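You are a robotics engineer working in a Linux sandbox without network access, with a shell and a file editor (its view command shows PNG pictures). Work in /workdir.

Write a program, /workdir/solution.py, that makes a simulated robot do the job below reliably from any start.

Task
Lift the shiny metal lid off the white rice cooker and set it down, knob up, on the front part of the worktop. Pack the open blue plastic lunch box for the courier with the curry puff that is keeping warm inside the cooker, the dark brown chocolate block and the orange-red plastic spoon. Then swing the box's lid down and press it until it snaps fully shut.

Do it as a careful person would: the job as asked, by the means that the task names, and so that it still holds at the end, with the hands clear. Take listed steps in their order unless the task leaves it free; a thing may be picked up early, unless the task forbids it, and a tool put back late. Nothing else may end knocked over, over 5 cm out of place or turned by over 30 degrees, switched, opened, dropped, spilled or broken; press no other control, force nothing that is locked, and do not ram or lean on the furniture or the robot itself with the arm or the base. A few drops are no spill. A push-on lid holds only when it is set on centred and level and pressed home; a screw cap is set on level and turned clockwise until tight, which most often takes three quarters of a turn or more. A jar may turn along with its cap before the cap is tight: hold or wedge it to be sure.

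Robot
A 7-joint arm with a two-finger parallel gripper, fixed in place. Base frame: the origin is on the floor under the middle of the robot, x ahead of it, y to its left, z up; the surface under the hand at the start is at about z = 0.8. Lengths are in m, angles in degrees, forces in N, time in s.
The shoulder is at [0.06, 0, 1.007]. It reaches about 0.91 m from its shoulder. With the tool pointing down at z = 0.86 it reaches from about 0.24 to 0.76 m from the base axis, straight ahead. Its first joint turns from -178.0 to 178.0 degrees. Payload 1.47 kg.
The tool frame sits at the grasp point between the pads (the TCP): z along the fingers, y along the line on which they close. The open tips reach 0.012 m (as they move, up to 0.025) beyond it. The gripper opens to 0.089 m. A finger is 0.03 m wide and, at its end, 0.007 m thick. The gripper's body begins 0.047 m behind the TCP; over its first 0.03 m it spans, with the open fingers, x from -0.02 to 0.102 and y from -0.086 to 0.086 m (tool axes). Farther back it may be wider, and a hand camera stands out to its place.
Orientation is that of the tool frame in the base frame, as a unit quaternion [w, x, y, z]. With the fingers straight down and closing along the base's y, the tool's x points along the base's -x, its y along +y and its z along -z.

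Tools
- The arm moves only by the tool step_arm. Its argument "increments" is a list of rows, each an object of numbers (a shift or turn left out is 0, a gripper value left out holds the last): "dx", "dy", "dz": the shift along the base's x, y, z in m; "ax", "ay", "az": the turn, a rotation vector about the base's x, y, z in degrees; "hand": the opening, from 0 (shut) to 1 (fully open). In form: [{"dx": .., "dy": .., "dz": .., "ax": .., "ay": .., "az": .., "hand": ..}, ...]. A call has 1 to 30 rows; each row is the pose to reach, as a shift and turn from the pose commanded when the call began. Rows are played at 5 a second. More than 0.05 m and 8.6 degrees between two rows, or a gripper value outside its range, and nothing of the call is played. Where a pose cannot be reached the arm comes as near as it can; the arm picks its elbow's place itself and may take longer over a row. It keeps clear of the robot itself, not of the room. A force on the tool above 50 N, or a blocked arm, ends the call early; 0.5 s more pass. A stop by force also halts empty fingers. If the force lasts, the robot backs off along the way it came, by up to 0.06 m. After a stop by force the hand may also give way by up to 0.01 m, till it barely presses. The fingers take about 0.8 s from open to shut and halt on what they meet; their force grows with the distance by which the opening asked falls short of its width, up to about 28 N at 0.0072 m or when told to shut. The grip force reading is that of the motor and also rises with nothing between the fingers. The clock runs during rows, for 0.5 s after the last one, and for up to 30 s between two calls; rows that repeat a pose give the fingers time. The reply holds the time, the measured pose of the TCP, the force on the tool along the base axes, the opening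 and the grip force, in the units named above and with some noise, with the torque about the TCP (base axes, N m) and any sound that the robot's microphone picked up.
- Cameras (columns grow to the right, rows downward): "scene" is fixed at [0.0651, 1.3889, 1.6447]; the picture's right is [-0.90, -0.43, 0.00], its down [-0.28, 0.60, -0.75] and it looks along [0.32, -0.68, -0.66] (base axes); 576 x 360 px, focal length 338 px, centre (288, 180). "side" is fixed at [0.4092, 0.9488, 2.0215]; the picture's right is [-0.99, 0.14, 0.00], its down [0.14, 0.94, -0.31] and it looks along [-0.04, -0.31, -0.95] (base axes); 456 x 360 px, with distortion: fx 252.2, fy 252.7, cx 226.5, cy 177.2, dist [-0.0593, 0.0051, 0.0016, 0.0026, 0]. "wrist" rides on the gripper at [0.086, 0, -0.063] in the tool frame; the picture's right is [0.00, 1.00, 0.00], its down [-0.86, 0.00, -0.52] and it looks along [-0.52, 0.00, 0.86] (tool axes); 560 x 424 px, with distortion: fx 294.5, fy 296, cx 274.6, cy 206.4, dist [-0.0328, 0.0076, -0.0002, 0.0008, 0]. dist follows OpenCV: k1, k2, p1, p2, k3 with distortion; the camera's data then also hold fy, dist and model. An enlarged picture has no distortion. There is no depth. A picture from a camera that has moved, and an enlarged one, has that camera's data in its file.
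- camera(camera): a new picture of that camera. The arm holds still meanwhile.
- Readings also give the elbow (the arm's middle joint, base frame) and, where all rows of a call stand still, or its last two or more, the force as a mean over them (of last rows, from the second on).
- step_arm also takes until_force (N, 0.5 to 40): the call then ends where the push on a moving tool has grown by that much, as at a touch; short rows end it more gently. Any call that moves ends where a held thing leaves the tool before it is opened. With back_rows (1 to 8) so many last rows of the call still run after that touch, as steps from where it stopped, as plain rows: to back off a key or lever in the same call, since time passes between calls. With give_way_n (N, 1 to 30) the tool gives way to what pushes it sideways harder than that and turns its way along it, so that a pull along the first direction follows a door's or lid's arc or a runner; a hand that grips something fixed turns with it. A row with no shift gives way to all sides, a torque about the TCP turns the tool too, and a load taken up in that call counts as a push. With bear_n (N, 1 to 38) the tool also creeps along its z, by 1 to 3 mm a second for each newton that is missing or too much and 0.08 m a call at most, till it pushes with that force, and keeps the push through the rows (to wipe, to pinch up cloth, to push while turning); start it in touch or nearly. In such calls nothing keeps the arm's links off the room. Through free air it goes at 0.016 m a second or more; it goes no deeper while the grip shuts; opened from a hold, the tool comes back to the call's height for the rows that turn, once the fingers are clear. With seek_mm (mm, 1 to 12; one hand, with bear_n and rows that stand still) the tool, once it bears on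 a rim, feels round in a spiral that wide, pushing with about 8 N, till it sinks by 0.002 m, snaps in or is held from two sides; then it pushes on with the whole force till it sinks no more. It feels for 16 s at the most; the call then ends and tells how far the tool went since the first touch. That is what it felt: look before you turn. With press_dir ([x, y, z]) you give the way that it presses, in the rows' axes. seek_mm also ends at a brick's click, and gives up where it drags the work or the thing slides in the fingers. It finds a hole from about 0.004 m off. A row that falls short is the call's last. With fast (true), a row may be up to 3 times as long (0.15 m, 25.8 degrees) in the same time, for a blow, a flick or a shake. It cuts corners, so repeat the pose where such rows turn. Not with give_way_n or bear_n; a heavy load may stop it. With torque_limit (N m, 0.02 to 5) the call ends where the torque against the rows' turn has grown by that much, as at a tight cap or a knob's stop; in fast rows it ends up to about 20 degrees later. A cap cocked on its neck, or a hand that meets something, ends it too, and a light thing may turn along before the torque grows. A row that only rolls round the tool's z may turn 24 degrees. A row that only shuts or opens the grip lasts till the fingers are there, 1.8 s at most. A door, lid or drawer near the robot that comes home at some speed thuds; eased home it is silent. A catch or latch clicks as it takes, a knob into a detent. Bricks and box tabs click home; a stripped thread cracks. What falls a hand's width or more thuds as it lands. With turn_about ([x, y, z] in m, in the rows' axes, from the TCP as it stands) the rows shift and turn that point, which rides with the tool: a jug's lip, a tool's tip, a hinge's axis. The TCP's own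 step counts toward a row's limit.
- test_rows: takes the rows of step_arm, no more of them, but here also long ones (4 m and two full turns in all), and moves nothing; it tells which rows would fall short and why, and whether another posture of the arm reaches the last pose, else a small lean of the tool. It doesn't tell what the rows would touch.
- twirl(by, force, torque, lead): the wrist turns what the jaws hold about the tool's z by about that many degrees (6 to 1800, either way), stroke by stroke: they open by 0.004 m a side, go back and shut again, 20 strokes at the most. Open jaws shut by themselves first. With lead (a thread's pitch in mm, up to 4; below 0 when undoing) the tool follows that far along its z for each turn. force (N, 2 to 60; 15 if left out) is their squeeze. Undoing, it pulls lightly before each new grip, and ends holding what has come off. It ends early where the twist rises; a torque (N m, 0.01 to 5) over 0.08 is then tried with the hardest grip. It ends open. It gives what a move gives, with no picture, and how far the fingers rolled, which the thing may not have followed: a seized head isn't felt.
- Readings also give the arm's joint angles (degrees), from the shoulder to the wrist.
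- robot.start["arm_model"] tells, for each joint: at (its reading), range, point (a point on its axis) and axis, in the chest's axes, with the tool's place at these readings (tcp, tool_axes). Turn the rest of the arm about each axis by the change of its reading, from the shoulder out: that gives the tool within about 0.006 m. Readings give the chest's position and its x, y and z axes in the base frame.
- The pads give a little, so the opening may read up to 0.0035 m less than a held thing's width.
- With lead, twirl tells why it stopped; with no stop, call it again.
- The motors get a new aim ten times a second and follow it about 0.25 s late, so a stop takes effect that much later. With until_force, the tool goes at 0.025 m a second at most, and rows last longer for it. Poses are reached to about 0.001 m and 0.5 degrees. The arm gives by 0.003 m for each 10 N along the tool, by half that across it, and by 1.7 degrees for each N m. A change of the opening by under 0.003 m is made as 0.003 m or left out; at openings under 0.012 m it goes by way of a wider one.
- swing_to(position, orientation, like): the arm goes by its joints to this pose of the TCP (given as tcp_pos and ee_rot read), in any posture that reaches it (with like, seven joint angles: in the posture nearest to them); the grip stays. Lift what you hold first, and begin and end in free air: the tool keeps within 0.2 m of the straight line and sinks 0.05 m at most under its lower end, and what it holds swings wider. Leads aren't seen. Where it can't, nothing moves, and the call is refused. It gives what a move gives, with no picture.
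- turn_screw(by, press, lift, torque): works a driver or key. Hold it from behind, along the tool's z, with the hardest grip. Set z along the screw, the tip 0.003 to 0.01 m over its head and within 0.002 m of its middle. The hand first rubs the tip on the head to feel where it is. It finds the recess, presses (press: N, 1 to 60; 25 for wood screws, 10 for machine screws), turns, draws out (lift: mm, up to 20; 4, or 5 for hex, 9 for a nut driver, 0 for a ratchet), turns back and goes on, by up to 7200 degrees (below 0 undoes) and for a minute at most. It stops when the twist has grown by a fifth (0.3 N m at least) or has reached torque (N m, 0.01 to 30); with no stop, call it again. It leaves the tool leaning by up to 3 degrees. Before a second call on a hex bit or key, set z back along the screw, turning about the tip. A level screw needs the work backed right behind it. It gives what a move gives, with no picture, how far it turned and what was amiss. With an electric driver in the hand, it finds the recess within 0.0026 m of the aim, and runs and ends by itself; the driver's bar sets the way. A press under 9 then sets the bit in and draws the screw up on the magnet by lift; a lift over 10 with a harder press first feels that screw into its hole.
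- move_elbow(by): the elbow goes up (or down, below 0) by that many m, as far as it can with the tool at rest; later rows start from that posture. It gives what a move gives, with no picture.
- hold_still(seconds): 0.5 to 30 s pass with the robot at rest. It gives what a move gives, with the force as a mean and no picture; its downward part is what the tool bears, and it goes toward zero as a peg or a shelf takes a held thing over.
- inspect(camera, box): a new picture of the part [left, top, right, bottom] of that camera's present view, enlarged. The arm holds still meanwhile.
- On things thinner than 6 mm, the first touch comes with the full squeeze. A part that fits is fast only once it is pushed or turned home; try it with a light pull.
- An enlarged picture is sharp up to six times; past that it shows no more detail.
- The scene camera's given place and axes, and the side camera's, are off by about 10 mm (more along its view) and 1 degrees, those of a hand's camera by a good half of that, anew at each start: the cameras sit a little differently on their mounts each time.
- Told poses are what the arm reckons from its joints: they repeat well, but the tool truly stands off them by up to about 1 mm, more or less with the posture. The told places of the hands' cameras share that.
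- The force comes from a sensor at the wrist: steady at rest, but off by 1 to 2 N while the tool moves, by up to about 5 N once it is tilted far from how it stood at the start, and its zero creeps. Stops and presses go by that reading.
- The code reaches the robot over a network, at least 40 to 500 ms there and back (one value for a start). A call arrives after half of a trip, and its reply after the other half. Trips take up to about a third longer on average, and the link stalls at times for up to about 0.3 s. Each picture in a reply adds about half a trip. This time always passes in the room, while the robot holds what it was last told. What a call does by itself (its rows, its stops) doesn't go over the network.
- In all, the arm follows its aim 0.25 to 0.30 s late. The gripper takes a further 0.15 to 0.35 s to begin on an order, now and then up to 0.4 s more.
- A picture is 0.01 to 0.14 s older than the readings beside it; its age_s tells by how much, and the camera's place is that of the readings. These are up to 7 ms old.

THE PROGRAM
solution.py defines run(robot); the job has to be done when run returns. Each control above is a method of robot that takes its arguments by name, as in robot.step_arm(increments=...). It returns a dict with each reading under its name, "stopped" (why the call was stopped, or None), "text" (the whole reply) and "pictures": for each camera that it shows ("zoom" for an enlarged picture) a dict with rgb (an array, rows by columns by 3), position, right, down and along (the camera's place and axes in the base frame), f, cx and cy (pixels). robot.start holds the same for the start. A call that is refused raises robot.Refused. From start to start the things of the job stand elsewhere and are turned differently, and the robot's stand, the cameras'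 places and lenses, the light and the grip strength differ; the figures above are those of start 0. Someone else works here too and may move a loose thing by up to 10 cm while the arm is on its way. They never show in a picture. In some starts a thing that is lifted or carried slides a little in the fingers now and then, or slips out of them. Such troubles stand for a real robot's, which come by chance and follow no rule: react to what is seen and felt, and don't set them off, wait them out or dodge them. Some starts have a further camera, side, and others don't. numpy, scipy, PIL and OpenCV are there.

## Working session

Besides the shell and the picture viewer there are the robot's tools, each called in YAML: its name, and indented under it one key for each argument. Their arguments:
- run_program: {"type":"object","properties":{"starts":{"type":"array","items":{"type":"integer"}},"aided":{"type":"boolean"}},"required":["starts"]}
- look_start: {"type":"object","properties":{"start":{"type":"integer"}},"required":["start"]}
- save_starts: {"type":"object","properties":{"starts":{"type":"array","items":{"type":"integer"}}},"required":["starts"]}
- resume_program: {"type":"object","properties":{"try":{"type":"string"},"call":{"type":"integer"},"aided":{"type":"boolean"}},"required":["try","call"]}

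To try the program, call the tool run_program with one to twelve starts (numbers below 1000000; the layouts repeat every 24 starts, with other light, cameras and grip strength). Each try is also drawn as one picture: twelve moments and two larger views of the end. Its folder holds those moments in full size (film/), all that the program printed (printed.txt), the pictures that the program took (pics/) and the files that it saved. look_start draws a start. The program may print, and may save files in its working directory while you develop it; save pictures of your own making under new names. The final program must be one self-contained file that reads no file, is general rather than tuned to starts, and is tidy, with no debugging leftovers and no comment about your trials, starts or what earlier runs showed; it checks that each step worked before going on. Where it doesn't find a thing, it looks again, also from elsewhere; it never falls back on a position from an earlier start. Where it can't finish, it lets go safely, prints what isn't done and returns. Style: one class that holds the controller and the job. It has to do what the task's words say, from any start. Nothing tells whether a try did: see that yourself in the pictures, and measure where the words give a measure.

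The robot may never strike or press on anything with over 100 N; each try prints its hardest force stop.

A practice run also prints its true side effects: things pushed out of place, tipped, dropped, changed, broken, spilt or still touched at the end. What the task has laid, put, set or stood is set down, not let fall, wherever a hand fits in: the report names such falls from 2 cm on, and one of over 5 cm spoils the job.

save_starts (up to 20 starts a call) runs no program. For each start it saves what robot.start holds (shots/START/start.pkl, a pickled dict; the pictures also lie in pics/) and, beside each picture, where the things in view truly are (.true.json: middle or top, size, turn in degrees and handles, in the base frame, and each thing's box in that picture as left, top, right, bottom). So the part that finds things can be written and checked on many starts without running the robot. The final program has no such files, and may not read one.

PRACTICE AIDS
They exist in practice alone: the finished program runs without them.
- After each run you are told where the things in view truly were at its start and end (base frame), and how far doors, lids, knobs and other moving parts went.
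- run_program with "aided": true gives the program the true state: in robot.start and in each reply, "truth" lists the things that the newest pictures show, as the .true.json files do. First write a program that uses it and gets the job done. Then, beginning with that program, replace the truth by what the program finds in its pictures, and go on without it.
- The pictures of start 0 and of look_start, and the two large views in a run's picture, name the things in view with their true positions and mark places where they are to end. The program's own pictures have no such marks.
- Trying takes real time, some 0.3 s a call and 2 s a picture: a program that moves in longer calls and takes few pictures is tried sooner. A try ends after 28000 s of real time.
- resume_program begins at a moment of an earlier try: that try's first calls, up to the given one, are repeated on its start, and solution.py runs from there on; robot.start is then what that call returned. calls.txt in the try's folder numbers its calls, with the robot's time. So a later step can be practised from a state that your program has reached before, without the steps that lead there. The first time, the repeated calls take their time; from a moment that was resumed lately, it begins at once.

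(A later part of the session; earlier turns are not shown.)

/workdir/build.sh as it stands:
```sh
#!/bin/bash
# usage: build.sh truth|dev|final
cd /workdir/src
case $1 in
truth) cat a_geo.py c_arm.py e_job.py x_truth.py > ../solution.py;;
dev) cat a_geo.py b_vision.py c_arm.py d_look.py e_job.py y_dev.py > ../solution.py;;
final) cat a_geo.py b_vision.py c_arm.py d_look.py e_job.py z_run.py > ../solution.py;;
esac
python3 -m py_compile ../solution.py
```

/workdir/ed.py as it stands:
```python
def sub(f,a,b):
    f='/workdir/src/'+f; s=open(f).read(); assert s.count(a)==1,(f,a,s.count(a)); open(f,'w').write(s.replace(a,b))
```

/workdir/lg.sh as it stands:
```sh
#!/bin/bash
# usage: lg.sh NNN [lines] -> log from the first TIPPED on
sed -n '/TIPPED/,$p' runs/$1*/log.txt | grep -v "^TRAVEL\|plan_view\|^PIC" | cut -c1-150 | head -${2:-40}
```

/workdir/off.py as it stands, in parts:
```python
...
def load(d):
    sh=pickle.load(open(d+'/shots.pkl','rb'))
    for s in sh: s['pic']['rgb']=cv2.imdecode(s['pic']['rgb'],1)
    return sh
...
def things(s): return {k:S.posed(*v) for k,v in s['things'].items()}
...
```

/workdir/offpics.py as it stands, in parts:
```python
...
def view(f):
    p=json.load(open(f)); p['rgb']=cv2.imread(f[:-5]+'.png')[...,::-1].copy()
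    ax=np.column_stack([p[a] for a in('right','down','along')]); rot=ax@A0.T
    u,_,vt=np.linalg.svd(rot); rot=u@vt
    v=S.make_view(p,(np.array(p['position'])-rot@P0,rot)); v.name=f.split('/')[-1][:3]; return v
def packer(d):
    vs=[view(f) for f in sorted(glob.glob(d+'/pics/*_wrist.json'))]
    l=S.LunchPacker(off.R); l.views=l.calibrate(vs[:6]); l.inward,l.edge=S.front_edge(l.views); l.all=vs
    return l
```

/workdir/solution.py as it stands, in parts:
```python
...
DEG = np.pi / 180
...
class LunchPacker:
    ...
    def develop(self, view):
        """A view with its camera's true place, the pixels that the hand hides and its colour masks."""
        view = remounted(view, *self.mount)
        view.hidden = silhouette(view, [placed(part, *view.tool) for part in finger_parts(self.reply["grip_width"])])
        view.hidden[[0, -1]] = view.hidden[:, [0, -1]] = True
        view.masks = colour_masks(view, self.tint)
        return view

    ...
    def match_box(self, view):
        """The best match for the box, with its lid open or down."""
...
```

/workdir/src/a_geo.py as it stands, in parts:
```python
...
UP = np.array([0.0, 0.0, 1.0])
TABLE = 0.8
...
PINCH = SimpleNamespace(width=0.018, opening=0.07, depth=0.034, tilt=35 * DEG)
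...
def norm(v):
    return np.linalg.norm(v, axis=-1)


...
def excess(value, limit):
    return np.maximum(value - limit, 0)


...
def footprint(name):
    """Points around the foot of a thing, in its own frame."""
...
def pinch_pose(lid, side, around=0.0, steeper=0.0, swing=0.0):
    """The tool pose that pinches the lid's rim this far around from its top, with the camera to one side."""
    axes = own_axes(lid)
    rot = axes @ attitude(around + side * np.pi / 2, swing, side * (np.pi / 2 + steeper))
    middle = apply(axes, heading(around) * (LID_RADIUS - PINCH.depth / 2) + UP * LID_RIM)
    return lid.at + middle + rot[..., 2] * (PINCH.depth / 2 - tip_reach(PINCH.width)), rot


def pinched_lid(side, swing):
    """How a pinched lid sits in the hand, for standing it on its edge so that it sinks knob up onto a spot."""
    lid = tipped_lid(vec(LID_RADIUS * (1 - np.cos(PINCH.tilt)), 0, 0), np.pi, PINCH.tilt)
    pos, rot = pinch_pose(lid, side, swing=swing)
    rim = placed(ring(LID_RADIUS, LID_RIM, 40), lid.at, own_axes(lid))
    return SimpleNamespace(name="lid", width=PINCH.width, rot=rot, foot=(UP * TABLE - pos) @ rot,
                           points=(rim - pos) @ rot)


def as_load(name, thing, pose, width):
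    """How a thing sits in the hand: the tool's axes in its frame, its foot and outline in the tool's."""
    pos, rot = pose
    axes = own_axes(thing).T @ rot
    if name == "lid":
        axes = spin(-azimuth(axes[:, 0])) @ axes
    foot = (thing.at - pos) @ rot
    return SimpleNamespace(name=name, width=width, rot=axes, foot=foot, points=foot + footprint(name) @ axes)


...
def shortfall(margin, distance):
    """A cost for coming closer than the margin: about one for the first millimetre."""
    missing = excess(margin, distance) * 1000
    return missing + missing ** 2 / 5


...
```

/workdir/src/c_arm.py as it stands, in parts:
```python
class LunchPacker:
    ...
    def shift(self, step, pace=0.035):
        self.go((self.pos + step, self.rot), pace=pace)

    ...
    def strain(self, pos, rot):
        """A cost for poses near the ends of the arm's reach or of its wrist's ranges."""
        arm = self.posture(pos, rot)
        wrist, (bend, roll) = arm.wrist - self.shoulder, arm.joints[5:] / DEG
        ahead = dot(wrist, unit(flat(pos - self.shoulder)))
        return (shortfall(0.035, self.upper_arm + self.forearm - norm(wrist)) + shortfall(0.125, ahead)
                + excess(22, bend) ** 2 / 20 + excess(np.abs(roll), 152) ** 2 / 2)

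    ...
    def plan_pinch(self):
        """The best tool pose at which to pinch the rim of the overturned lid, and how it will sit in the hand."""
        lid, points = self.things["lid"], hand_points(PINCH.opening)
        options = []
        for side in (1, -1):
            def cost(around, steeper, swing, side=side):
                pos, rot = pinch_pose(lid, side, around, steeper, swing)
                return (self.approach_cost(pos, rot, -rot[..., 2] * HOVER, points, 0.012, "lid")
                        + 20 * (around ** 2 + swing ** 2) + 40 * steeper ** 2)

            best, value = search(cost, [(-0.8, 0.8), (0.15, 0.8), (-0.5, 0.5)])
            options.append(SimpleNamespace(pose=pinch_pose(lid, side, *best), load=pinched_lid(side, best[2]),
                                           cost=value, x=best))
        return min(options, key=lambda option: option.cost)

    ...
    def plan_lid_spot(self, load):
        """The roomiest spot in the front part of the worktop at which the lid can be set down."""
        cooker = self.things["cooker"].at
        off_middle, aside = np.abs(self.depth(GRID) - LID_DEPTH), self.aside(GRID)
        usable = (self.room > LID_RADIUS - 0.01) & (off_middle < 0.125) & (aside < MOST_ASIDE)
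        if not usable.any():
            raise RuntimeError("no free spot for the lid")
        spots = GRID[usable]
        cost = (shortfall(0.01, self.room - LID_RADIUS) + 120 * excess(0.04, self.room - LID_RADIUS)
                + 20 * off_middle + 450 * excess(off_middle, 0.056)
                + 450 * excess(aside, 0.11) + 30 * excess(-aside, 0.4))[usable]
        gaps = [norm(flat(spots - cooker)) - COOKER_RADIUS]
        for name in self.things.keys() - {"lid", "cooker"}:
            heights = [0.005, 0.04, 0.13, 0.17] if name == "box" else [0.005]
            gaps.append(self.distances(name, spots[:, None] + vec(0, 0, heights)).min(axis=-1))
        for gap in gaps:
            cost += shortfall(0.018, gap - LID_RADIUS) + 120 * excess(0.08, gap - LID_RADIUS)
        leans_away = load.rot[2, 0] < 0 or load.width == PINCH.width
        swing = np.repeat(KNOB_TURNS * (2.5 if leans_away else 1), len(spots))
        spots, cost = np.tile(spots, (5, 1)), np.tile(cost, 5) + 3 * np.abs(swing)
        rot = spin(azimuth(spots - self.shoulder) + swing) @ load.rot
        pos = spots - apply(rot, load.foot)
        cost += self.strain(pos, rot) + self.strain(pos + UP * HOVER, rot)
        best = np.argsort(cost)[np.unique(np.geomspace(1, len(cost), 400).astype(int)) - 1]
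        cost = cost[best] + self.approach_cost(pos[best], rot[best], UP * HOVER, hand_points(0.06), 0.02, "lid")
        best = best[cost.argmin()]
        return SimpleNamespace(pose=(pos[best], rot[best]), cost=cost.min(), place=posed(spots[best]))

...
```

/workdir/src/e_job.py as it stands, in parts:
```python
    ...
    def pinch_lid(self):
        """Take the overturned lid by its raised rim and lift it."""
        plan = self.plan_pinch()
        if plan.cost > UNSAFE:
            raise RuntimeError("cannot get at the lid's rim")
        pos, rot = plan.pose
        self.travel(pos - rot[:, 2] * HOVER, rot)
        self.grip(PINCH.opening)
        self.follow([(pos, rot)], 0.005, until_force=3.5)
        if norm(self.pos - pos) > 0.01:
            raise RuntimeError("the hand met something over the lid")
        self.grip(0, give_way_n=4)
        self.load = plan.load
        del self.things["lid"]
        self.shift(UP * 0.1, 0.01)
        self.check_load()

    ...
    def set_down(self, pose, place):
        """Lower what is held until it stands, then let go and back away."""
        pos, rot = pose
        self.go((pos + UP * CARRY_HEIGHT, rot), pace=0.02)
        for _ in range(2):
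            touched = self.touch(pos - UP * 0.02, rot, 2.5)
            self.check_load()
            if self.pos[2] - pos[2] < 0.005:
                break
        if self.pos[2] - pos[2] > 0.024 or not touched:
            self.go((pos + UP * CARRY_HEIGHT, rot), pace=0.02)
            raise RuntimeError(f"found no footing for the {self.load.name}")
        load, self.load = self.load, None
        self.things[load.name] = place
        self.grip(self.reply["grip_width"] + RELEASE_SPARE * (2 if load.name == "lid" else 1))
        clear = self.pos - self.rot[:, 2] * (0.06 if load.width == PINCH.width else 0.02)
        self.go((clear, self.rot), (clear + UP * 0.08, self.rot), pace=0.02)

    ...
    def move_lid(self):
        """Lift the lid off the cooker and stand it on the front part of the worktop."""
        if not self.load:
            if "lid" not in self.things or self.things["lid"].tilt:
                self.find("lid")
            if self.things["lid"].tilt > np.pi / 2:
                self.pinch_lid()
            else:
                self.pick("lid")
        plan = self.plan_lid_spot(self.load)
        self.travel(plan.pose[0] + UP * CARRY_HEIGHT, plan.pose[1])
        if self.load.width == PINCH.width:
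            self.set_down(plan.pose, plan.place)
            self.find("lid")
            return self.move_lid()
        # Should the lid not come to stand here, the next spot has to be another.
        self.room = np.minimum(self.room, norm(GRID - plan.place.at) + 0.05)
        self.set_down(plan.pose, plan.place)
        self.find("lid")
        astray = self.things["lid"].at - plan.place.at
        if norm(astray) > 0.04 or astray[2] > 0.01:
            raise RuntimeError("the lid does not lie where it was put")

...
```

```bash
cd /workdir && cat src/b_vision.py
```

```text
# ------------------------------------------------------------------ vision

def make_view(picture, tool):
    """A picture without distortion and with its colours as logarithms, its camera and the tool's pose."""
    lens = np.array([[picture["f"], 0, picture["cx"]], [0, picture.get("fy", picture["f"]), picture["cy"]], [0, 0, 1]])
    maps = cv2.initUndistortRectifyMap(lens, np.asarray(picture.get("dist", np.zeros(5)), float), None, lens,
                                       picture["rgb"].shape[1::-1], cv2.CV_32FC1)
    rgb = cv2.remap(picture["rgb"].astype(np.float32), *maps, cv2.INTER_LINEAR, borderMode=cv2.BORDER_REPLICATE)
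    return SimpleNamespace(rgb=rgb, logs=np.log(cv2.GaussianBlur(rgb, (0, 0), 0.9) + 4), lens=lens, tool=tool,
                           eye=np.array(picture["position"]),
                           axes=np.column_stack([picture[axis] for axis in ("right", "down", "along")]))


def remounted(view, shift, twist=(0, 0, 0)):
    """The view with its camera shifted, and then turned about the TCP, both in tool axes."""
    pos, rot = view.tool
    twist = turn(rot @ twist)
    return SimpleNamespace(**{**vars(view), "eye": pos + twist @ (view.eye + rot @ shift - pos),
                              "axes": twist @ view.axes})


def project(view, points):
    seen = (points - view.eye) @ view.axes @ view.lens.T
    return seen[..., :2] / np.maximum(seen[..., 2:], 1e-3)


def cast(view, pixel, height):
    """The point at this height that a pixel shows."""
    ray = view.axes @ np.linalg.solve(view.lens, np.r_[pixel, 1])
    return view.eye + ray * (height - view.eye[2]) / min(ray[2], -1e-3)


def sample(view, image, points):
    """What an image in the view's pixels holds at a sheet of points; zero outside the picture."""
    pixels = np.clip(project(view, points), -9, 9999).astype(np.float32)
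    return cv2.remap(image.astype(np.float32), pixels[..., 0], pixels[..., 1], cv2.INTER_LINEAR)


def silhouette(view, parts):
    """The pixels that these convex parts cover."""
    mask = np.zeros(view.rgb.shape[:2], np.uint8)
    for part in parts:
        part = part[(part - view.eye) @ view.axes[:, 2] > 0.005]
        if len(part):
            corners = np.rint(np.clip(project(view, part), -8000, 8000) * 8).astype(np.int32)
            cv2.fillConvexPoly(mask, cv2.convexHull(corners), 1, shift=3)
    return mask > 0


def outside(view, parts, pixels):
    """How far each pixel reaches outside the silhouette of these convex parts; negative inside."""
    distances = []
    for part in parts:
        corners = project(view, part)
        hull = corners[cv2.convexHull(corners.astype(np.float32), returnPoints=False)[:, 0]]
        normals = unit((np.roll(hull, -1, axis=0) - hull)[:, ::-1] * [1, -1]).T
        distances.append((pixels @ normals - (corners @ normals).max(axis=0)).max(axis=1))
    return np.min(distances, axis=0) + 0.5


def grown(mask, *steps):
    """A mask grown by each number of pixels in turn, or shrunk where that is below zero."""
    for step in steps:
        disc = cv2.getStructuringElement(cv2.MORPH_ELLIPSE, (2 * abs(step) + 1,) * 2)
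        mask = (cv2.dilate if step > 0 else cv2.erode)(mask.astype(np.uint8), disc) > 0
    return mask


def contours(mask):
    return cv2.findContours(mask.astype(np.uint8), cv2.RETR_EXTERNAL, cv2.CHAIN_APPROX_NONE)[0]


def convex(mask):
    """The pixels within a mask's convex hull."""
    hulls = [cv2.convexHull(np.vstack(contours(mask)))] if mask.any() else []
    return cv2.drawContours(np.zeros(mask.shape, np.uint8), hulls, -1, 1, cv2.FILLED) > 0


def border(mask, hidden, most=120):
    """Pixels spread along the visible part of a mask's outer border."""
    pixels = np.vstack([np.zeros((0, 1, 2), int), *contours(mask)])[:, 0]
    pixels = pixels[~grown(hidden, 2)[pixels[:, 1], pixels[:, 0]]]
    return pixels[::len(pixels) // most + 1]


def blobs(mask, least):
    """The connected patches of a mask with at least so many pixels, holes filled, and their middles."""
    for contour in contours(grown(mask, 2, -3, 1)):
        if cv2.contourArea(contour) >= least:
            blob = cv2.drawContours(np.zeros(mask.shape, np.uint8), [contour], 0, 1, cv2.FILLED) > 0
            yield blob, np.argwhere(blob).mean(axis=0)[::-1]


def trimmed(view, blob):
    """A blob with its border moved to where the colour is halfway between its own and its surroundings'."""
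    core, near = grown(blob, -1), grown(blob, 3)
    gaps = []
    for region in (core, ~near):
        weight = region.astype(np.float32)
        mean = cv2.blur(view.rgb * weight[..., None], (11, 11)) / (cv2.blur(weight, (11, 11))[..., None] + 1e-6)
        gaps.append(norm(view.rgb - mean))
    return grown(core | (near & (gaps[0] < gaps[1])), 1, -1)


def worktop_tint(views):
    """Red and blue against green for the worktop, the commonest pale yellow in these views."""
    logs = np.vstack([view.logs[::3, ::3].reshape(-1, 3) for view in views])
    tints = logs[:, ::2] - logs[:, 1:2]
    pale = (logs[:, 1] > np.log(100)) & (np.abs(tints[:, 0] - 0.05) < 0.22) & (np.abs(tints[:, 1] + 0.38) < 0.42)
    if pale.sum() < 500:
        raise RuntimeError("cannot see the worktop")
    yellow = pale & (tints[:, 1] < np.mean(np.percentile(tints[pale, 1], [10, 90])))
    tint = np.median(tints[yellow], axis=0)
    unclipped = yellow & (logs.max(axis=1) <= max(CLIPPED, np.percentile(logs[yellow].max(axis=1), 3)))
    return np.array([np.median(tints[unclipped, 0]), tint[1]])


def colour_masks(view, tint):
    """The pixels that have the colour of each kind of thing, judged against the worktop's."""
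    red, blue = np.moveaxis(view.logs[..., ::2] - view.logs[..., 1:2] - tint, -1, 0)
    red_clipped, green_clipped = np.moveaxis(view.logs[..., :2] > CLIPPED, -1, 0)
    red = np.where(red_clipped, np.maximum(red, 0), red)
    red = np.where(green_clipped, np.minimum(red, 0), red)
    light = view.logs[..., 1] - np.log(60)
    brown = (red + 0.25 * blue + 0.02 * light ** 2 > 0.145 + 0.03 * light) & (red > 0.1)
    yellow = ~brown & (red > -0.15) & (light > -0.6) & (blue < np.minimum(0.33 * light - 0.12, 0.13 * light - 0.03))
    pale = (np.abs(red + 0.02) < 0.14) & ((np.abs(blue - 0.12) < 0.32) | (red_clipped & green_clipped)) & (light > 0)
    glossy_orange = red_clipped & (red > 0.04 + np.abs(blue) / 2) & (blue > -0.13)
    masks = {
        "box": (blue + 0.6 * red > 0.33) & (red < -0.04) & (light > -1) & (light < 1.3),
        "spoon": ((red > 0.3) & (red + 0.3 * light > 0.55)) | glossy_orange,
        "chocolate": brown & (red + 0.3 * light < 0.55) & (light > -1.7) & (light < 0.85),
        "curry puff": yellow & (red - 0.5 * blue > 0.11),
        "knob": (light < 0.2) & ~brown & (red > -0.2) & (blue < 0.55),
        "yellow": yellow,
        "worktop": pale & (blue + 0.8 * red < 0.075),
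        "floor": pale & (blue + 0.8 * red > 0.1) & (light > 0.5) & (view.logs[..., 2] < np.log(205)) & ~green_clipped,
        "pale": pale,
        "dull": (np.abs(red) < 0.25) & (np.abs(blue - 0.05) < 0.4)}
    return {kind: mask & ~view.hidden for kind, mask in masks.items()}


def robust_fit(misfit, starts, keep=3):
    """The numbers that make a misfit in pixels smallest, stray pixels aside, from the best of the starts."""
    for loss in ("soft_l1", "cauchy"):
        fits = [least_squares(misfit, start, loss=loss, xtol=1e-4, ftol=1e-3, max_nfev=20) for start in starts]
        starts = [fit.x for fit in sorted(fits, key=lambda fit: fit.cost)[:keep]]
    return starts[0]


def mount_shift(views):
    """How far the hand's camera sits off its told place, in tool axes, going by the open fingers."""
    view, brightest = views[0], np.max([view.logs.mean(axis=-1) for view in views], axis=0)
    y, tip = FULL_OPENING / 2, tip_reach(FULL_OPENING) - 0.0003
    pad = np.vstack([block((-0.0146, 0.0146), (y + 0.0004, y + 0.0077), tip),
                     block((-0.0146, 0.0146), (y + 0.0004, y + 0.0098), tip - 0.04)])
    pads = [placed(pad * [1, side, 1], *view.tool) for side in (1, -1)]
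    rows, pixels = np.indices(brightest.shape)[0], []
    for pad in pads:
        expected = silhouette(view, [pad])
        labels = ndimage.label(grown(brightest < np.percentile(brightest[expected], 25) + 0.8, -2, 2))[0]
        finger = labels == np.bincount(labels[expected & (labels > 0)], minlength=1).argmax()
        pixels.append(border(finger, rows > rows[finger].min() + 95))

    def misfit(shift):
        return outside(remounted(view, shift / 1000), pads, np.vstack(pixels))

    if min(map(len, pixels)) > 40:
        shift = robust_fit(misfit, [np.zeros(3)])
        if np.median(np.abs(misfit(shift))) < 1.5 and norm(shift) < 30:
            return shift / 1000
    raise RuntimeError("cannot make out the fingers")


def mount_twist(matches):
    """The turn of the hand's camera at which several views of the box agree, and the box's pose."""
    def box(x):
        return posed(matches[0].at + vec(x[0], x[1], 0) / 1000, matches[0].yaw + x[2] * DEG, matches[0].tilt)

    def misfit(x):
        return np.concatenate([5 * x[3:]] + [outside(remounted(match.view, np.zeros(3), x[3:] * DEG),
                                                     solids("box", box(x)), match.pixels) for match in matches])

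    best = robust_fit(misfit, [np.zeros(6)])
    return best[3:] * DEG, box(best)


def scored(found, view, name, blob, hidden):
    """A thing's pose with how well it covers a blob, and how much of it is in view."""
    parts = solids(name, found)
    model = silhouette(view, parts) & ~hidden
    found.score = np.sum(model & (blob | view.masks[name])) / max(np.sum(model | (blob & ~hidden)), 1)
    found.shown = np.mean(sample(view, ~hidden, np.vstack(parts)[None]))
    found.view, found.pixels = view, border(blob, hidden)
    return found


def fit_level(view, name, blob, hidden, guesses):
    """Slide and turn a thing from the guesses until its silhouette matches a blob."""
    pixels = border(blob, hidden)
    if len(pixels) < 20:
        return None

    def thing(x):
        return posed(vec(x[0] / 1000, x[1] / 1000, guesses[0].at[2]), x[2] * DEG, guesses[0].tilt)

    best = robust_fit(lambda x: outside(view, solids(name, thing(x)), pixels),
                      [np.r_[guess.at[:2] * 1000, guess.yaw / DEG] for guess in guesses])
    return scored(thing(best), view, name, blob, hidden)


def fit_propped(level, blob, earlier):
    """Fit a spoon that lies on other things, also to earlier matches of it from elsewhere."""
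    sight = level.view.eye - level.at

    def spoon(x):
        return posed(level.at + (vec(x[0], x[1], 0) + sight / sight[2] * abs(x[2])) / 1000, *(x[3:] * DEG))

    def misfit(x):
        parts = solids("spoon", spoon(x))
        return np.concatenate([x[4:] / 12] + [outside(match.view, parts, match.pixels) for match in [level] + earlier])

    best = robust_fit(misfit, [[0, 0, 25, level.yaw / DEG, tilt, roll] for tilt in (-25, 0, 25) for roll in (-25, 25)])
    return scored(spoon(best), level.view, "spoon", blob, level.view.hidden)


def best_of(matches):
    return max(filter(None, matches), key=lambda match: match.score * min(match.shown + 0.3, 1), default=None)


def is_plain(match):
    return match is not None and match.score > 0.68 and match.shown > 0.5


def edge_field(image):
    """For each pixel, a complex number up to one in size, at twice the angle across the edge there."""
    slopes = ((cv2.Sobel(image, -1, 0, 1) + 1j * cv2.Sobel(image, -1, 1, 0)) ** 2).sum(axis=-1)
    return slopes / (np.abs(slopes) + 0.3)


def circle_scores(views, sheet, radius):
    """For each point of a level sheet, how much of a circle around it runs along edges in the views."""
    radius /= sheet[1, 0, 0] - sheet[0, 0, 0]
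    steps = np.arange(-int(radius) - 3, int(radius) + 4)
    offsets = steps[:, None] + 1j * steps
    band = np.exp(-(np.abs(offsets) - radius) ** 2)
    edges, shown = 0, 0
    for view in views:
        visible = grown(sample(view, ~view.hidden, sheet) > 0.99, -2)
        edges, shown = edges + visible * edge_field(sample(view, view.logs, sheet)), shown + visible
    return (fftconvolve(edges, band * np.exp(-2j * np.angle(offsets)), "same").real
            / np.maximum(fftconvolve(shown, band, "same"), 0.6 * len(views) ** 0.5 * band.sum()))


def peak(scores):
    return np.unravel_index(scores.argmax(), scores.shape)


def patch(centre, reach, cell=0.001):
    steps = np.arange(-reach, reach, cell)
    return centre + vec(steps[:, None], steps, 0)


def votes(views, masks, height=TABLE):
    """A map of how many of the views show their mask at this height."""
    return sum(sample(view, mask, flat(GRID) + UP * height) for view, mask in zip(views, masks))


def metal_discs(views, foot):
    """A map of how well the views show a dull disc of the lid's size that stands at this height."""
    dull, shown = (ndimage.uniform_filter(votes(views, masks, foot + LID_RIM), 28)
                   for masks in ([view.masks["dull"] for view in views], [~view.hidden for view in views]))
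    return (circle_scores(views, flat(GRID) + UP * (foot + LID_RIM), LID_RADIUS)
            * np.clip(2 * dull / (shown + 0.01) - 0.4, 0, 1))


def fit_lid(view, near, reach):
    """The lid within reach of a place, knob up and maybe a little propped, scored by how well knob and rim show."""
    options = []
    for rise in (0, 0.006, 0.012):
        sheet = patch(near + UP * rise, LID_RADIUS + reach)
        knob = circle_scores([view], sheet + UP * (LID_HEIGHT - 0.002), KNOB_RADIUS - 0.0015)
        rim = ndimage.maximum_filter(circle_scores([view], sheet + UP * LID_RIM, LID_RADIUS), 7)
        best = peak((knob + 0.5 * rim) * (norm(flat(sheet - near)) < reach))
        found = posed(sheet[best])
        found.score, found.shown = min(1.25 * knob[best], 2.2 * rim[best]), 1.0
        options.append((rim[best] - 6 * rise, found))
    return max(options, key=lambda option: option[0])[1]


def fit_tipped_lid(views, near, reach, yaws, tilts):
    """The lid near a place within these yaws and tilts, scored by how well two views show its rim and knob or base."""
    fields = [edge_field(view.logs) * ~grown(view.hidden, 2) for view in views]
    fields = [cv2.GaussianBlur(np.dstack([field.real, field.imag]), (0, 0), 1) for field in fields]
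    head, stem = ring(KNOB_RADIUS - 0.0035, LID_HEIGHT - 0.004, 10), ring(0.004, LID_HEIGHT - 0.02, 10)

    def score(lid, view, field):
        def share(mask, points, offsets=0):
            return sample(view, mask, placed(points, lid.at, own_axes(lid)) + offsets).mean(axis=-1)

        def edge(points):
            curve = placed(points, lid.at, own_axes(lid))
            way = np.angle(np.gradient(project(view, curve) @ [1j, 1], axis=-1))
            return -(sample(view, field, curve) @ [1, 1j] * np.exp(-2j * way)).real.mean(axis=-1)

        rim, base = ring(LID_RADIUS, LID_RIM), ring(LID_BASE_RADIUS, 0)
        if tilts[0] > np.pi / 2:
            return 0.22 * share(~view.masks["worktop"] & ~view.hidden, base) + 0.54 * (edge(rim) + edge(base))
        halo = share(view.masks["knob"], head.mean(axis=0)[None], ring(KNOB_RADIUS + 0.007, 0, 24) @ view.axes.T)
        return share(view.masks["knob"], np.vstack([head, stem])) * (1 - halo) * (0.54 + 0.9 * edge(rim))

    def pose(x, y, yaw, tilt):
        return tipped_lid(near + vec(x, y, 0), yaw, tilt)

    def cost(*x):
        return -np.sort([score(pose(*x), view, field) for view, field in zip(views, fields)], axis=0)[-2:].mean(axis=0)

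    best, value = search(cost, [(-reach, reach), (-reach, reach), yaws, tilts], 60)
    return SimpleNamespace(**vars(pose(*best)), score=-value, shown=1.0)


def front_edge(views):
    """The direction into the worktop and the offset of the line that best parts it from the floor."""
    top, floor = (votes(views, [view.masks[kind] for view in views])[::2, ::2] for kind in ("worktop", "floor"))
    seen = top + floor > 0.5
    points, sides = GRID[::2, ::2][seen], np.sign(top - floor)[seen]
    options = []
    for inward in heading(np.arange(360) * DEG):
        behind = np.cumsum(np.bincount(((points @ inward + 1.5) / CELL).astype(int), sides))
        options.append((behind.min(), inward, (behind.argmin() + 1) * CELL - 1.5))
    return min(options, key=lambda option: option[0])[1:]
```

```bash
cd /workdir && ./lg.sh 060 140; ls runs/060*; cat runs/060*/printed.txt; cat t_306.py; cat t_pinch.py
```

```text
TIPPED (array([0.416, 0.262, 0.858]), 236, 151, np.float64(0.91)) 11.8s
PLAN plan_pinch cost 10.9 [0.417 0.347 0.89 ] r 0.50 yaw,lean [134. -62.  16.] 3.0s
  t135 [0.3382, 0.4435, 0.9686] F [0.3, -0.6, -0.2] w 0.0888 0.0 [57, 19, 15, 94, -33, 83, -43] 
  t139 [0.3668, 0.4326, 0.9383] F [0.5, -1.0, -0.5] w 0.0888 0.0 [67, 49, 12, 64, -50, 117, -100] 
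  t140 [0.3677, 0.433, 0.9379] F [0.5, -1.0, -0.5] w 0.0888 0.1 [73, 49, 1, 64, -45, 114, -103] 
  t143 [0.3679, 0.4333, 0.9384] F [0.6, -1.1, -0.4] w 0.0696 0.1 [73, 49, 1, 64, -45, 114, -103] 
  t148 [0.4146, 0.3512, 0.8926] F [0.6, -0.7, -0.4] w 0.0696 0.1 [66, 38, 0, 89, -47, 99, -98] 
  t150 [0.4164, 0.3468, 0.8899] F [0.6, -1.1, -0.5] w 0.0696 0.1 [65, 38, 0, 90, -47, 98, -97] 
  t153 [0.4164, 0.3469, 0.8901] F [0.3, -1.0, -0.4] w 0.0211 27.9 [65, 38, 0, 90, -47, 98, -97] 
  t156 [0.4171, 0.3476, 0.9896] F [0.9, -0.4, -2.2] w 0.0205 27.9 [66, 31, 1, 86, -48, 106, -105] 
PLAN plan_lid_spot cost 1.1 [0.326 0.624 0.91 ] r 0.68 yaw,lean [ 76. -30. -51.] 0.5s
  t161 [0.3896, 0.4922, 1.0464] F [0.4, -0.8, -1.7] w 0.0205 28.0 [67, 15, 5, 96, -53, 71, -67] 
  t164 [0.3262, 0.624, 0.9669] F [0.8, -0.4, -1.3] w 0.0201 28.3 [71, 21, 0, 105, -89, 29, 3] 
  t165 [0.3265, 0.6241, 0.9681] F [0.6, -0.6, -1.6] w 0.0201 27.6 [72, 20, 0, 105, -90, 29, 4] 
  t168 [0.3262, 0.6237, 0.929] F [0.4, -0.2, -1.6] w 0.0201 28.1 [72, 24, 0, 106, -96, 30, 11] stopped in row 10: touch
  t170 [0.3264, 0.6232, 0.9261] F [0.5, -0.3, -1.6] w 0.0201 27.8 [72, 24, 0, 106, -97, 30, 12] stopped in row 3: touch
  t172 [0.3263, 0.6233, 0.9269] F [0.6, -0.4, -0.6] w 0.0403 0.1 [72, 24, 0, 106, -97, 29, 12] 
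  t175 [0.2847, 0.5933, 1.0381] F [0.6, -0.2, -0.2] w 0.0403 0.0 [72, 7, 3, 113, -80, 33, -5] 
  t177 [0.2848, 0.5932, 1.0376] F [0.3, -0.4, -0.3] w 0.0888 0.1 [72, 7, 3, 113, -80, 33, -5] 
  t182 [0.3074, 0.6061, 1.038] F [1.0, -1.0, -0.2] w 0.0888 0.1 [63, 13, 7, 100, -28, 37, -9] 
  t184 [0.3239, 0.6165, 1.0429] F [0.5, -0.6, 0.0] w 0.0888 0.2 [59, 24, 9, 78, -5, 59, 3] 
SEEN lid [0.351 0.696 0.8  ] 0 0 score 1.08 shown 1.00 MOVED d 26 0.7s
PLAN plan_lid_spot cost 1.1 [0.349 0.667 0.856] r 0.73 yaw,lean [ -0.  -0. -20.] 0.5s
PLAN plan_lid_spot cost 2.3 [0.35  0.689 0.857] r 0.75 yaw,lean [ 20.  12. -32.] 0.5s
PLAN plan_lid_spot cost 3.2 [0.44  0.485 0.854] r 0.62 yaw,lean [ 0. -0. -6.] 0.5s
PLAN plan_knob_grasp cost 1.1 [0.35  0.693 0.856] r 0.75 yaw,lean [  0.   0. -20.] 1.5s
  t190 [0.3354, 0.6583, 0.9599] F [0.8, -0.1, 0.0] w 0.0888 0.1 [62, 34, 7, 76, -5, 48, 3] 
  t193 [0.3355, 0.6583, 0.96] F [1.0, -0.2, 0.1] w 0.0709 0.0 [62, 34, 7, 76, -5, 48, 3] 
SEEN lid [0.351 0.697 0.8  ] 0 0 score 1.09 shown 1.00  d 1 0.7s
  t198 [0.343, 0.6763, 0.9087] F [1.0, -0.3, 0.1] w 0.0709 0.1 [62, 42, 6, 73, -6, 45, 3] 
SEEN lid [0.351 0.697 0.8  ] 0 0 score 1.05 shown 1.00  d 0 0.8s
  t203 [0.3493, 0.6944, 0.8563] F [0.7, -0.1, 0.1] w 0.0709 0.1 [63, 50, 6, 68, -6, 42, 3] 
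  t205 [0.3496, 0.6942, 0.8563] F [0.7, 0.5, 0.1] w 0.0356 27.5 [63, 50, 6, 68, -6, 41, 3] 
  t207 [0.35, 0.6947, 0.8855] F [0.7, -0.4, -1.5] w 0.0356 27.4 [62, 48, 7, 66, -6, 45, 3] 
PLAN plan_lid_spot cost 1.1 [0.349 0.667 0.856] r 0.73 yaw,lean [  0.   0. -20.] 0.5s
  t210 [0.3481, 0.6667, 0.914] F [0.5, -0.5, -0.1] w 0.0 21.3 [61, 39, 7, 76, -6, 43, 3] stopped in row 5: the held thing left the tool
RECOVER RuntimeError: stopped in row 5: the held thing left the tool; the commanded pose is now the measured one
  t212 [0.3481, 0.6667, 0.914] F [0.2, -0.3, -0.3] w 0.0 21.4 [61, 39, 7, 76, -6, 44, 3] 
  t214 [0.3456, 0.6607, 0.9302] F [1.1, -0.3, 0.0] w 0.0 22.1 [61, 37, 7, 77, -6, 45, 3] 
  t216 [0.3456, 0.6608, 0.9301] F [1.0, -0.5, 0.1] w 0.0884 0.0 [61, 37, 7, 77, -6, 45, 3] 
  t220 [0.3229, 0.6133, 1.043] F [0.7, -0.2, 0.0] w 0.0884 0.2 [59, 23, 9, 80, -5, 57, 2] 
SEEN lid [0.35  0.688 0.8  ] 0 0 score 1.09 shown 1.00 None 0.5s
PLAN plan_lid_spot cost 1.1 [0.349 0.667 0.856] r 0.73 yaw,lean [ -0.  -0. -20.] 0.5s
PLAN plan_lid_spot cost 2.3 [0.35  0.689 0.857] r 0.75 yaw,lean [ 20.  12. -32.] 0.5s
PLAN plan_lid_spot cost 3.2 [0.44  0.485 0.854] r 0.62 yaw,lean [ 0. -0. -6.] 0.5s
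PLAN plan_knob_grasp cost 1.1 [0.349 0.685 0.856] r 0.74 yaw,lean [  0.   0. -20.] 1.5s
  t226 [0.3343, 0.6505, 0.9599] F [0.4, -0.1, -0.3] w 0.0884 0.2 [60, 33, 9, 78, -7, 48, 3] 
  t228 [0.334, 0.6506, 0.96] F [0.6, -0.1, -0.2] w 0.0703 0.1 [60, 33, 9, 78, -7, 48, 3] 
SEEN lid [0.35  0.689 0.8  ] 0 0 score 1.07 shown 1.00  d 1 0.7s
  t232 [0.3416, 0.6685, 0.9089] F [0.7, -0.1, 0.1] w 0.0703 0.0 [61, 40, 8, 76, -7, 43, 4] 
SEEN lid [0.35  0.688 0.8  ] 0 0 score 1.04 shown 1.00  d 1 0.7s
  t238 [0.3489, 0.6852, 0.8562] F [1.1, -0.2, 0.0] w 0.0703 0.1 [61, 48, 8, 72, -8, 40, 4] 
  t240 [0.3489, 0.6852, 0.8563] F [0.9, -0.3, 0.3] w 0.0356 27.8 [61, 47, 8, 72, -8, 40, 4] 
  t242 [0.3485, 0.6855, 0.886] F [0.7, -0.4, -1.6] w 0.0356 27.2 [61, 46, 8, 70, -8, 44, 4] 
PLAN plan_lid_spot cost 1.1 [0.349 0.667 0.856] r 0.73 yaw,lean [  0.   0. -20.] 0.5s
  t245 [0.3489, 0.6666, 0.9132] F [0.9, -0.4, -1.5] w 0.0356 27.2 [60, 40, 8, 75, -7, 44, 4] 
  t246 [0.3493, 0.6682, 0.9132] F [0.8, -0.7, -1.6] w 0.0356 27.7 [60, 40, 8, 74, -7, 45, 4] 
  t250 [0.3495, 0.6673, 0.8564] F [0.1, 0.1, 0.0] w 0.0356 28.0 [60, 44, 8, 79, -8, 36, 4] stopped in row 14: touch
  t252 [0.3487, 0.6666, 0.8563] F [0.7, -0.1, 0.1] w 0.0551 0.1 [60, 43, 8, 79, -8, 36, 4] 
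  t255 [0.3464, 0.6603, 0.9551] F [0.6, 0.0, -0.1] w 0.0551 0.2 [59, 36, 9, 75, -7, 48, 3] 
  t257 [0.3461, 0.6603, 0.9553] F [0.8, -0.1, -0.1] w 0.0888 0.1 [59, 36, 9, 75, -7, 48, 3] 
  t261 [0.3245, 0.6158, 1.0433] F [0.9, -0.8, -0.2] w 0.0888 0.2 [58, 24, 11, 79, -6, 58, 3] 
  t262 [0.3247, 0.6159, 1.0433] F [0.4, 0.2, -0.6] w 0.0888 0.1 [65, 24, 2, 78, -1, 58, 1] 
SEEN lid [0.349 0.67  0.8  ] 0 0 score 1.08 shown 1.00  d 1 0.7s
calls.txt
film
film.png
log.txt
maps.pkl
pics
printed.txt
shots.pkl
solution.py
move_lid: stopped in row 5: the held thing left the tool; the commanded pose is now the measured one
lid done
import numpy as np, solution as S, offpics as O
from solution import DEG
l=O.packer('runs/052_start306')
l.things['cooker']=S.posed(np.array([0.69,0.245,S.LID_SEAT]))
l.things['chocolate']=S.posed(np.array([0.409,0.658,0.8]),62*DEG)
l.things['spoon']=S.posed(np.array([0.283,0.653,0.8]),-42*DEG)
l.map_clutter(l.views+[l.develop(l.all[7])])
del l.things['chocolate']
l.things['lid']=S.posed(np.array([0.456,0.444,0.8]))
for at,yaw in (((0.283,0.653),-42),((0.347,0.702),-34)):
    l.things['spoon']=S.posed(np.array([*at,0.8]),yaw*DEG)
    p=l.plan_grasp('spoon'); pos,rot=p.pose
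    print(at,'cost',p.cost,'strain',l.strain(pos,rot),l.strain(pos-rot[:,2]*S.HOVER,rot),pos,np.round(S.lean_and_yaw(rot)[0]/DEG), S.lean_and_yaw(rot)[1]/DEG)
    arm=l.posture(pos,rot); print(' slack',l.upper_arm+l.forearm-S.norm(arm.wrist-l.shoulder), np.round(arm.joints/DEG))
print(l.upper_arm,l.forearm,l.hand_length,l.wrist_offset)
for v in l.all[14:20]:
    l.reply['grip_width']=0.028 if v.name in('084','086','095') else 0.089
    m=l.match_item(l.develop(v),'spoon')
    print(v.name, np.round(v.tool[0],3), m and (np.round(m.at,3),round(m.yaw/DEG),round(m.score,2),round(m.shown,2)))
import numpy as np,pickle,off,solution as S
from solution import *
for d in ['053_start181','048_start170','048_start171','048_start173','048_start174','048_start177','050_start167','050_start168','050_start169','050_start173']:
    l=off.packer('runs/'+d,False); l.things=off.things(l.sh[10]); l.open_end=np.cross(UP,l.inward)
    l.things['lid']=m=pickle.load(open(f'v/tip_{d}.pkl','rb'))
    p=l.plan_pinch(); pos,rot=p.pose; del l.things['lid']
    sp=l.plan_lid_spot(p.load)
    pol=lambda pose:np.round(l.polar(*pose,0)/[0.01,DEG,DEG,DEG,DEG])
    print(d,'raised side rel. to radial',round(wrap(m.yaw+np.pi-azimuth(m.at-l.shoulder))/DEG),'cost %.0f'%p.cost,np.round(p.x/DEG),pol(p.pose),'| spot %.0f'%sp.cost,pol(sp.pose),np.round(sp.pose[0],3))
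```

```bash
cd /workdir && cat off.py | head -60; cat offpics.py | head -40; cat ed.py; ls runs/060*/film runs/060*/pics | head -60
```

```text
# offline packer from a saved run
import pickle,numpy as np,cv2,solution as S
START=pickle.load(open('shots/0/start.pkl','rb'))
class R: start=START; Refused=KeyError
def load(d):
    sh=pickle.load(open(d+'/shots.pkl','rb'))
    for s in sh: s['pic']['rgb']=cv2.imdecode(s['pic']['rgb'],1)
    return sh
def view(s): return S.make_view(s['pic'],(s['pos'],s['rot']))
def things(s): return {k:S.posed(*v) for k,v in s['things'].items()}
def packer(d,calibrate=True):
    sh=load(d); l=S.LunchPacker(R); l.sh=sh
    l.room,l.headroom,l.inward,l.edge=pickle.load(open(d+'/maps.pkl','rb'))[:4]
    if calibrate: l.views=l.calibrate([view(s) for s in sh if s['tag'] in('start','survey')])
    return l
def kitchen(l,p):
    c=l.things['cooker'].at; d=p-c
    return np.array([0.69+d@l.inward,0.295+d@np.cross(S.UP,l.inward)])
# offline packer from the pictures of a run of the final build
import glob,json,numpy as np,cv2,solution as S,off
cam0=off.START['pictures']['wrist']; l0=S.LunchPacker(off.R)
A0=l0.rot.T@np.column_stack([cam0[a] for a in('right','down','along')]); P0=l0.camera_place
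def view(f):
    p=json.load(open(f)); p['rgb']=cv2.imread(f[:-5]+'.png')[...,::-1].copy()
    ax=np.column_stack([p[a] for a in('right','down','along')]); rot=ax@A0.T
    u,_,vt=np.linalg.svd(rot); rot=u@vt
    v=S.make_view(p,(np.array(p['position'])-rot@P0,rot)); v.name=f.split('/')[-1][:3]; return v
def packer(d):
    vs=[view(f) for f in sorted(glob.glob(d+'/pics/*_wrist.json'))]
    l=S.LunchPacker(off.R); l.views=l.calibrate(vs[:6]); l.inward,l.edge=S.front_edge(l.views); l.all=vs
    return l
def sub(f,a,b):
    f='/workdir/src/'+f; s=open(f).read(); assert s.count(a)==1,(f,a,s.count(a)); open(f,'w').write(s.replace(a,b))
runs/060_start181/film:
00_67s.png
01_79s.png
02_92s.png
03_99s.png
04_114s.png
05_143s.png
06_161s.png
07_182s.png
08_205s.png
09_216s.png
10_240s.png
11_263s.png

runs/060_start181/pics:
049_wrist.json
049_wrist.png
052_wrist.json
052_wrist.png
057_wrist.json
057_wrist.png
063_wrist.json
063_wrist.png
065_wrist.json
065_wrist.png
068_wrist.json
068_wrist.png
093_wrist.json
093_wrist.png
097_wrist.json
097_wrist.png
099_wrist.json
099_wrist.png
110_wrist.json
110_wrist.png
114_wrist.json
114_wrist.png
116_wrist.json
116_wrist.png
130_wrist.json
130_wrist.png
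```

View /workdir/runs/060_start181/film.png

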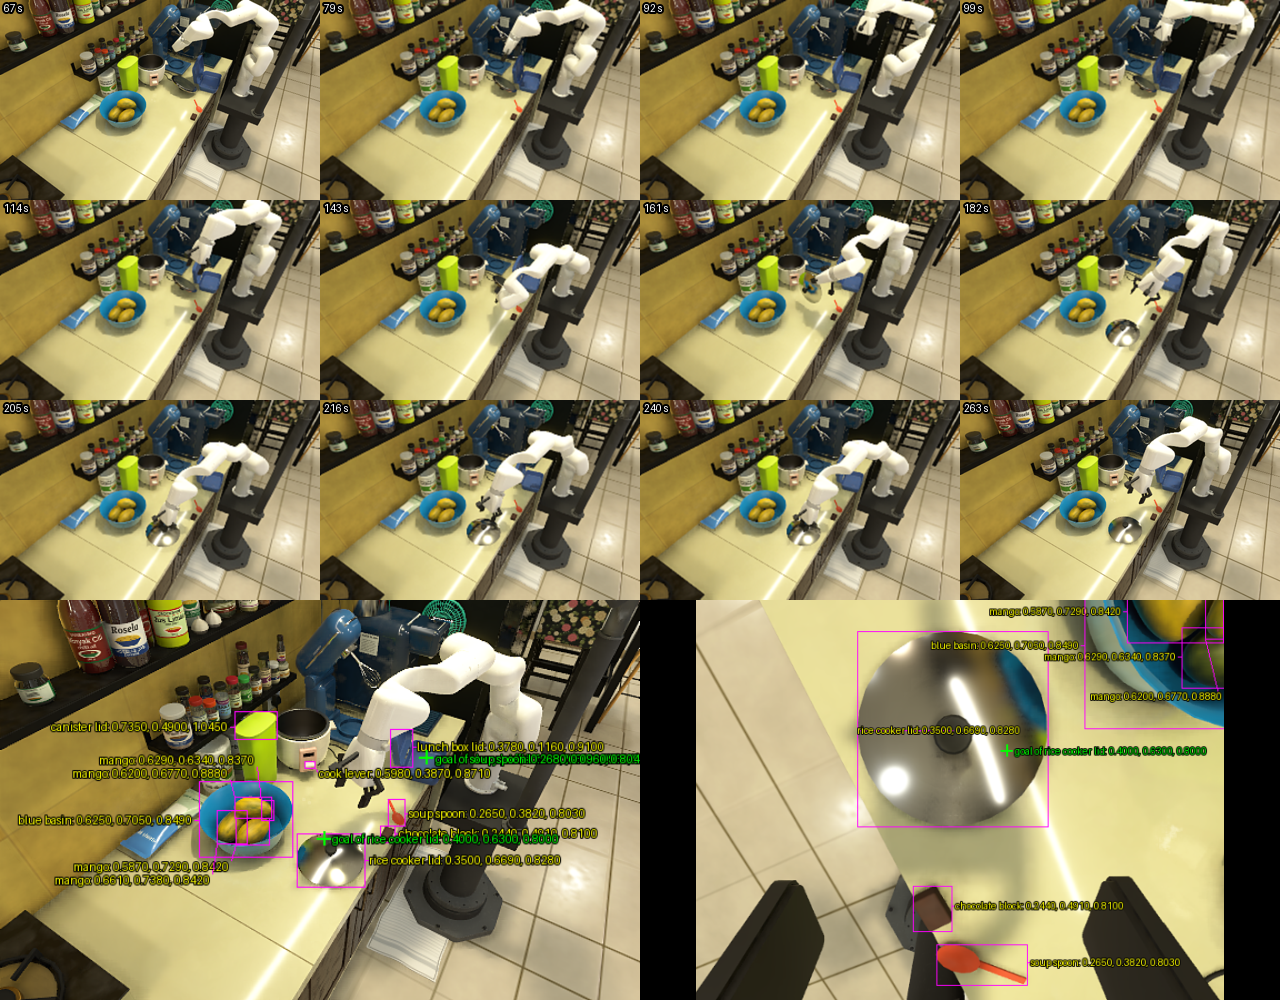

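```bash
cd /workdir && ./build.sh dev && cat > t_boxmv.py <<'E'
import numpy as np, pickle, off, solution as S
from solution import DEG
l=off.packer('runs/053_start181')
print('surveyed',np.round(l.things['box'].at,3),round(l.things['box'].yaw/DEG))
sh=off.load('runs/060_start181')
for s in sh:
    l.reply['grip_width']=s['width']
    m=l.match_box(l.develop(off.view(s)))
    print(round(s['clock']),s['tag'],m and (np.round(m.at,3),round(m.yaw/DEG),round(m.score,2),round(m.shown,2)))
E
python3 t_boxmv.py
```

```text
surveyed [0.283 0.119 0.8  ] 277
0 start None
80 survey (array([0.233, 0.127, 0.8  ]), 269, np.float64(0.86), np.float32(0.48))
84 spot lid (array([0.304, 0.122, 0.8  ]), 279, np.float64(0.79), np.float32(1.0))
94 spot lid (array([0.279, 0.116, 0.8  ]), 279, np.float64(0.97), np.float32(0.85))
104 spot lid (array([0.308, 0.152, 0.8  ]), 253, np.float64(0.64), np.float32(0.84))
109 spot lid (array([0.279, 0.118, 0.8  ]), 279, np.float64(0.94), np.float32(1.0))
114 spot lid (array([0.276, 0.119, 0.8  ]), 275, np.float64(0.85), np.float32(0.55))
184 spot lid None
193 spot lid None
198 spot lid None
220 spot lid None
228 spot lid None
232 spot lid None
262 spot lid None
```

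```bash
cd /workdir && python3 - <<'E'
from ed import sub
sub('c_arm.py','''        return (shortfall(0.035, self.upper_arm + self.forearm - norm(wrist)) + shortfall(0.125, ahead)
                + excess(22, bend)''','''        slack = self.upper_arm + self.forearm - norm(wrist)
        return (2500 * excess(0.035, slack) + 3 * shortfall(0.01, slack) + shortfall(0.125, ahead)
                + excess(22, bend)''')
sub('c_arm.py','''            options.append(SimpleNamespace(pose=pinch_pose(lid, side, *best), load=pinched_lid(side, best[2]),
                                           cost=value, x=best))''','''            load = pinched_lid(side, swing=best[2])
            options.append(SimpleNamespace(pose=pinch_pose(lid, side, *best), load=load, cost=value))''')
sub('c_arm.py','load.rot[2, 0] < 0 or load.width == PINCH.width','load.rot[2, 0] < 0 or load.pinched')
sub('a_geo.py','''    return SimpleNamespace(name="lid", width=PINCH.width, rot=rot, foot=(UP * TABLE - pos) @ rot,
                           points=(rim - pos) @ rot)''','''    return SimpleNamespace(name="lid", width=PINCH.width, pinched=True, rot=rot, foot=(UP * TABLE - pos) @ rot,
                           points=(rim - pos) @ rot)''')
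sub('a_geo.py','''    return SimpleNamespace(name=name, width=width, rot=axes, foot=foot, points=foot + footprint(name) @ axes)''','''    return SimpleNamespace(name=name, width=width, pinched=False, rot=axes, foot=foot,
                           points=foot + footprint(name) @ axes)''')
sub('e_job.py','(0.06 if load.width == PINCH.width else 0.02)','(0.06 if load.pinched else 0.02)')
sub('e_job.py','if self.load.width == PINCH.width:','if self.load.pinched:')
sub('e_job.py','''        self.shift(UP * 0.1, 0.01)
''','''        self.shift(UP * 0.07 - rot[:, 2] * 0.06, 0.01)
''')
E
./build.sh dev && python3 t_306.py; cat runs/052_start306/printed.txt; sed -n '70,140p' runs/052_start306/calls.txt | cut -c1-140
```

```text
(0.283, 0.653) cost 0.38965473610713575 strain 0.0 0.0 [0.27794338 0.65723696 0.82857765] [12. 13. -0.] -42.81158914180542
 slack 0.05708779501810035 [67. 48.  0. 72. 20. 55. 99.]
(0.347, 0.702) cost 106.48613854186183 strain 49.927362915091685 39.1405960751353 [0.34105647 0.70085051 0.8301285 ] [22. 18. -0.] 136.88324997651563
 slack 0.015029054833963329 [ 61.  63.   0.  48.  30.  61. -88.]
0.2976505669404982 0.35109095687585 0.24679532 0.076055775517215
074 [0.294 0.374 0.893] None
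084 [0.392 0.629 0.938] (array([0.281, 0.654, 0.8  ]), -42, np.float64(0.81), np.float32(0.86))
086 [0.399 0.639 0.886] (array([0.282, 0.653, 0.8  ]), 318, np.float64(0.73), np.float32(0.71))
095 [0.319 0.281 0.892] None
106 [0.301 0.633 0.934] (array([0.281, 0.652, 0.8  ]), 319, np.float64(0.98), np.float32(1.0))
108 [0.288 0.645 0.882] (array([0.281, 0.652, 0.8  ]), 319, np.float64(0.97), np.float32(1.0))
pack: missed the spoon
pack: could not line up on the spoon
pack: could not line up on the spoon
pack: could not line up on the spoon
pack: could not line up on the spoon
pack: could not line up on the spoon
pack: could not line up on the spoon
pack: could not line up on the spoon
Giving up: could not line up on the spoon
Not done: pack the spoon, shut the box
70 150.8 s step_arm
71 154.5 s step_arm
72 157.9 s step_arm
73 160.6 s step_arm
74 160.7 s camera
75 161.8 s step_arm
76 165.1 s step_arm
77 167.0 s step_arm
78 169.0 s step_arm
79 175.7 s step_arm
80 178.3 s step_arm
81 179.4 s swing_to
82 181.4 s step_arm
83 181.6 s camera
84 184.8 s step_arm
85 184.9 s camera
86 188.6 s step_arm
87 190.7 s step_arm
88 192.3 s hold_still
89 194.3 s step_arm
90 203.1 s step_arm
91 206.9 s step_arm
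92 208.3 s swing_to
93 210.3 s step_arm
94 210.4 s camera
95 217.1 s step_arm
96 221.3 s step_arm
97 224.4 s step_arm
98 225.4 s swing_to
99 225.5 s camera
100 231.8 s step_arm
101 231.9 s camera
102 238.2 s step_arm
103 238.3 s camera
104 244.4 s step_arm
105 244.5 s camera
106 246.3 s hold_still
107 252.3 s step_arm
108 252.4 s camera
109 258.5 s step_arm
110 258.6 s camera
111 264.4 s step_arm
112 264.5 s camera
113 270.3 s step_arm
114 270.4 s camera
115 276.3 s step_arm
116 276.4 s camera
117 278.1 s hold_still
118 283.7 s step_arm
119 283.8 s camera
120 289.6 s step_arm
121 289.7 s camera
122 295.6 s step_arm
123 295.7 s camera
124 301.5 s step_arm
125 301.8 s camera
126 307.6 s step_arm
127 307.7 s camera
128 309.4 s hold_still
129 315.3 s step_arm
130 315.5 s camera
131 321.3 s step_arm
132 321.4 s camera
133 327.0 s step_arm
134 327.1 s camera
135 332.6 s step_arm
136 332.7 s camera
137 338.0 s step_arm
138 338.1 s camera
139 339.9 s hold_still
140 345.2 s step_arm
```

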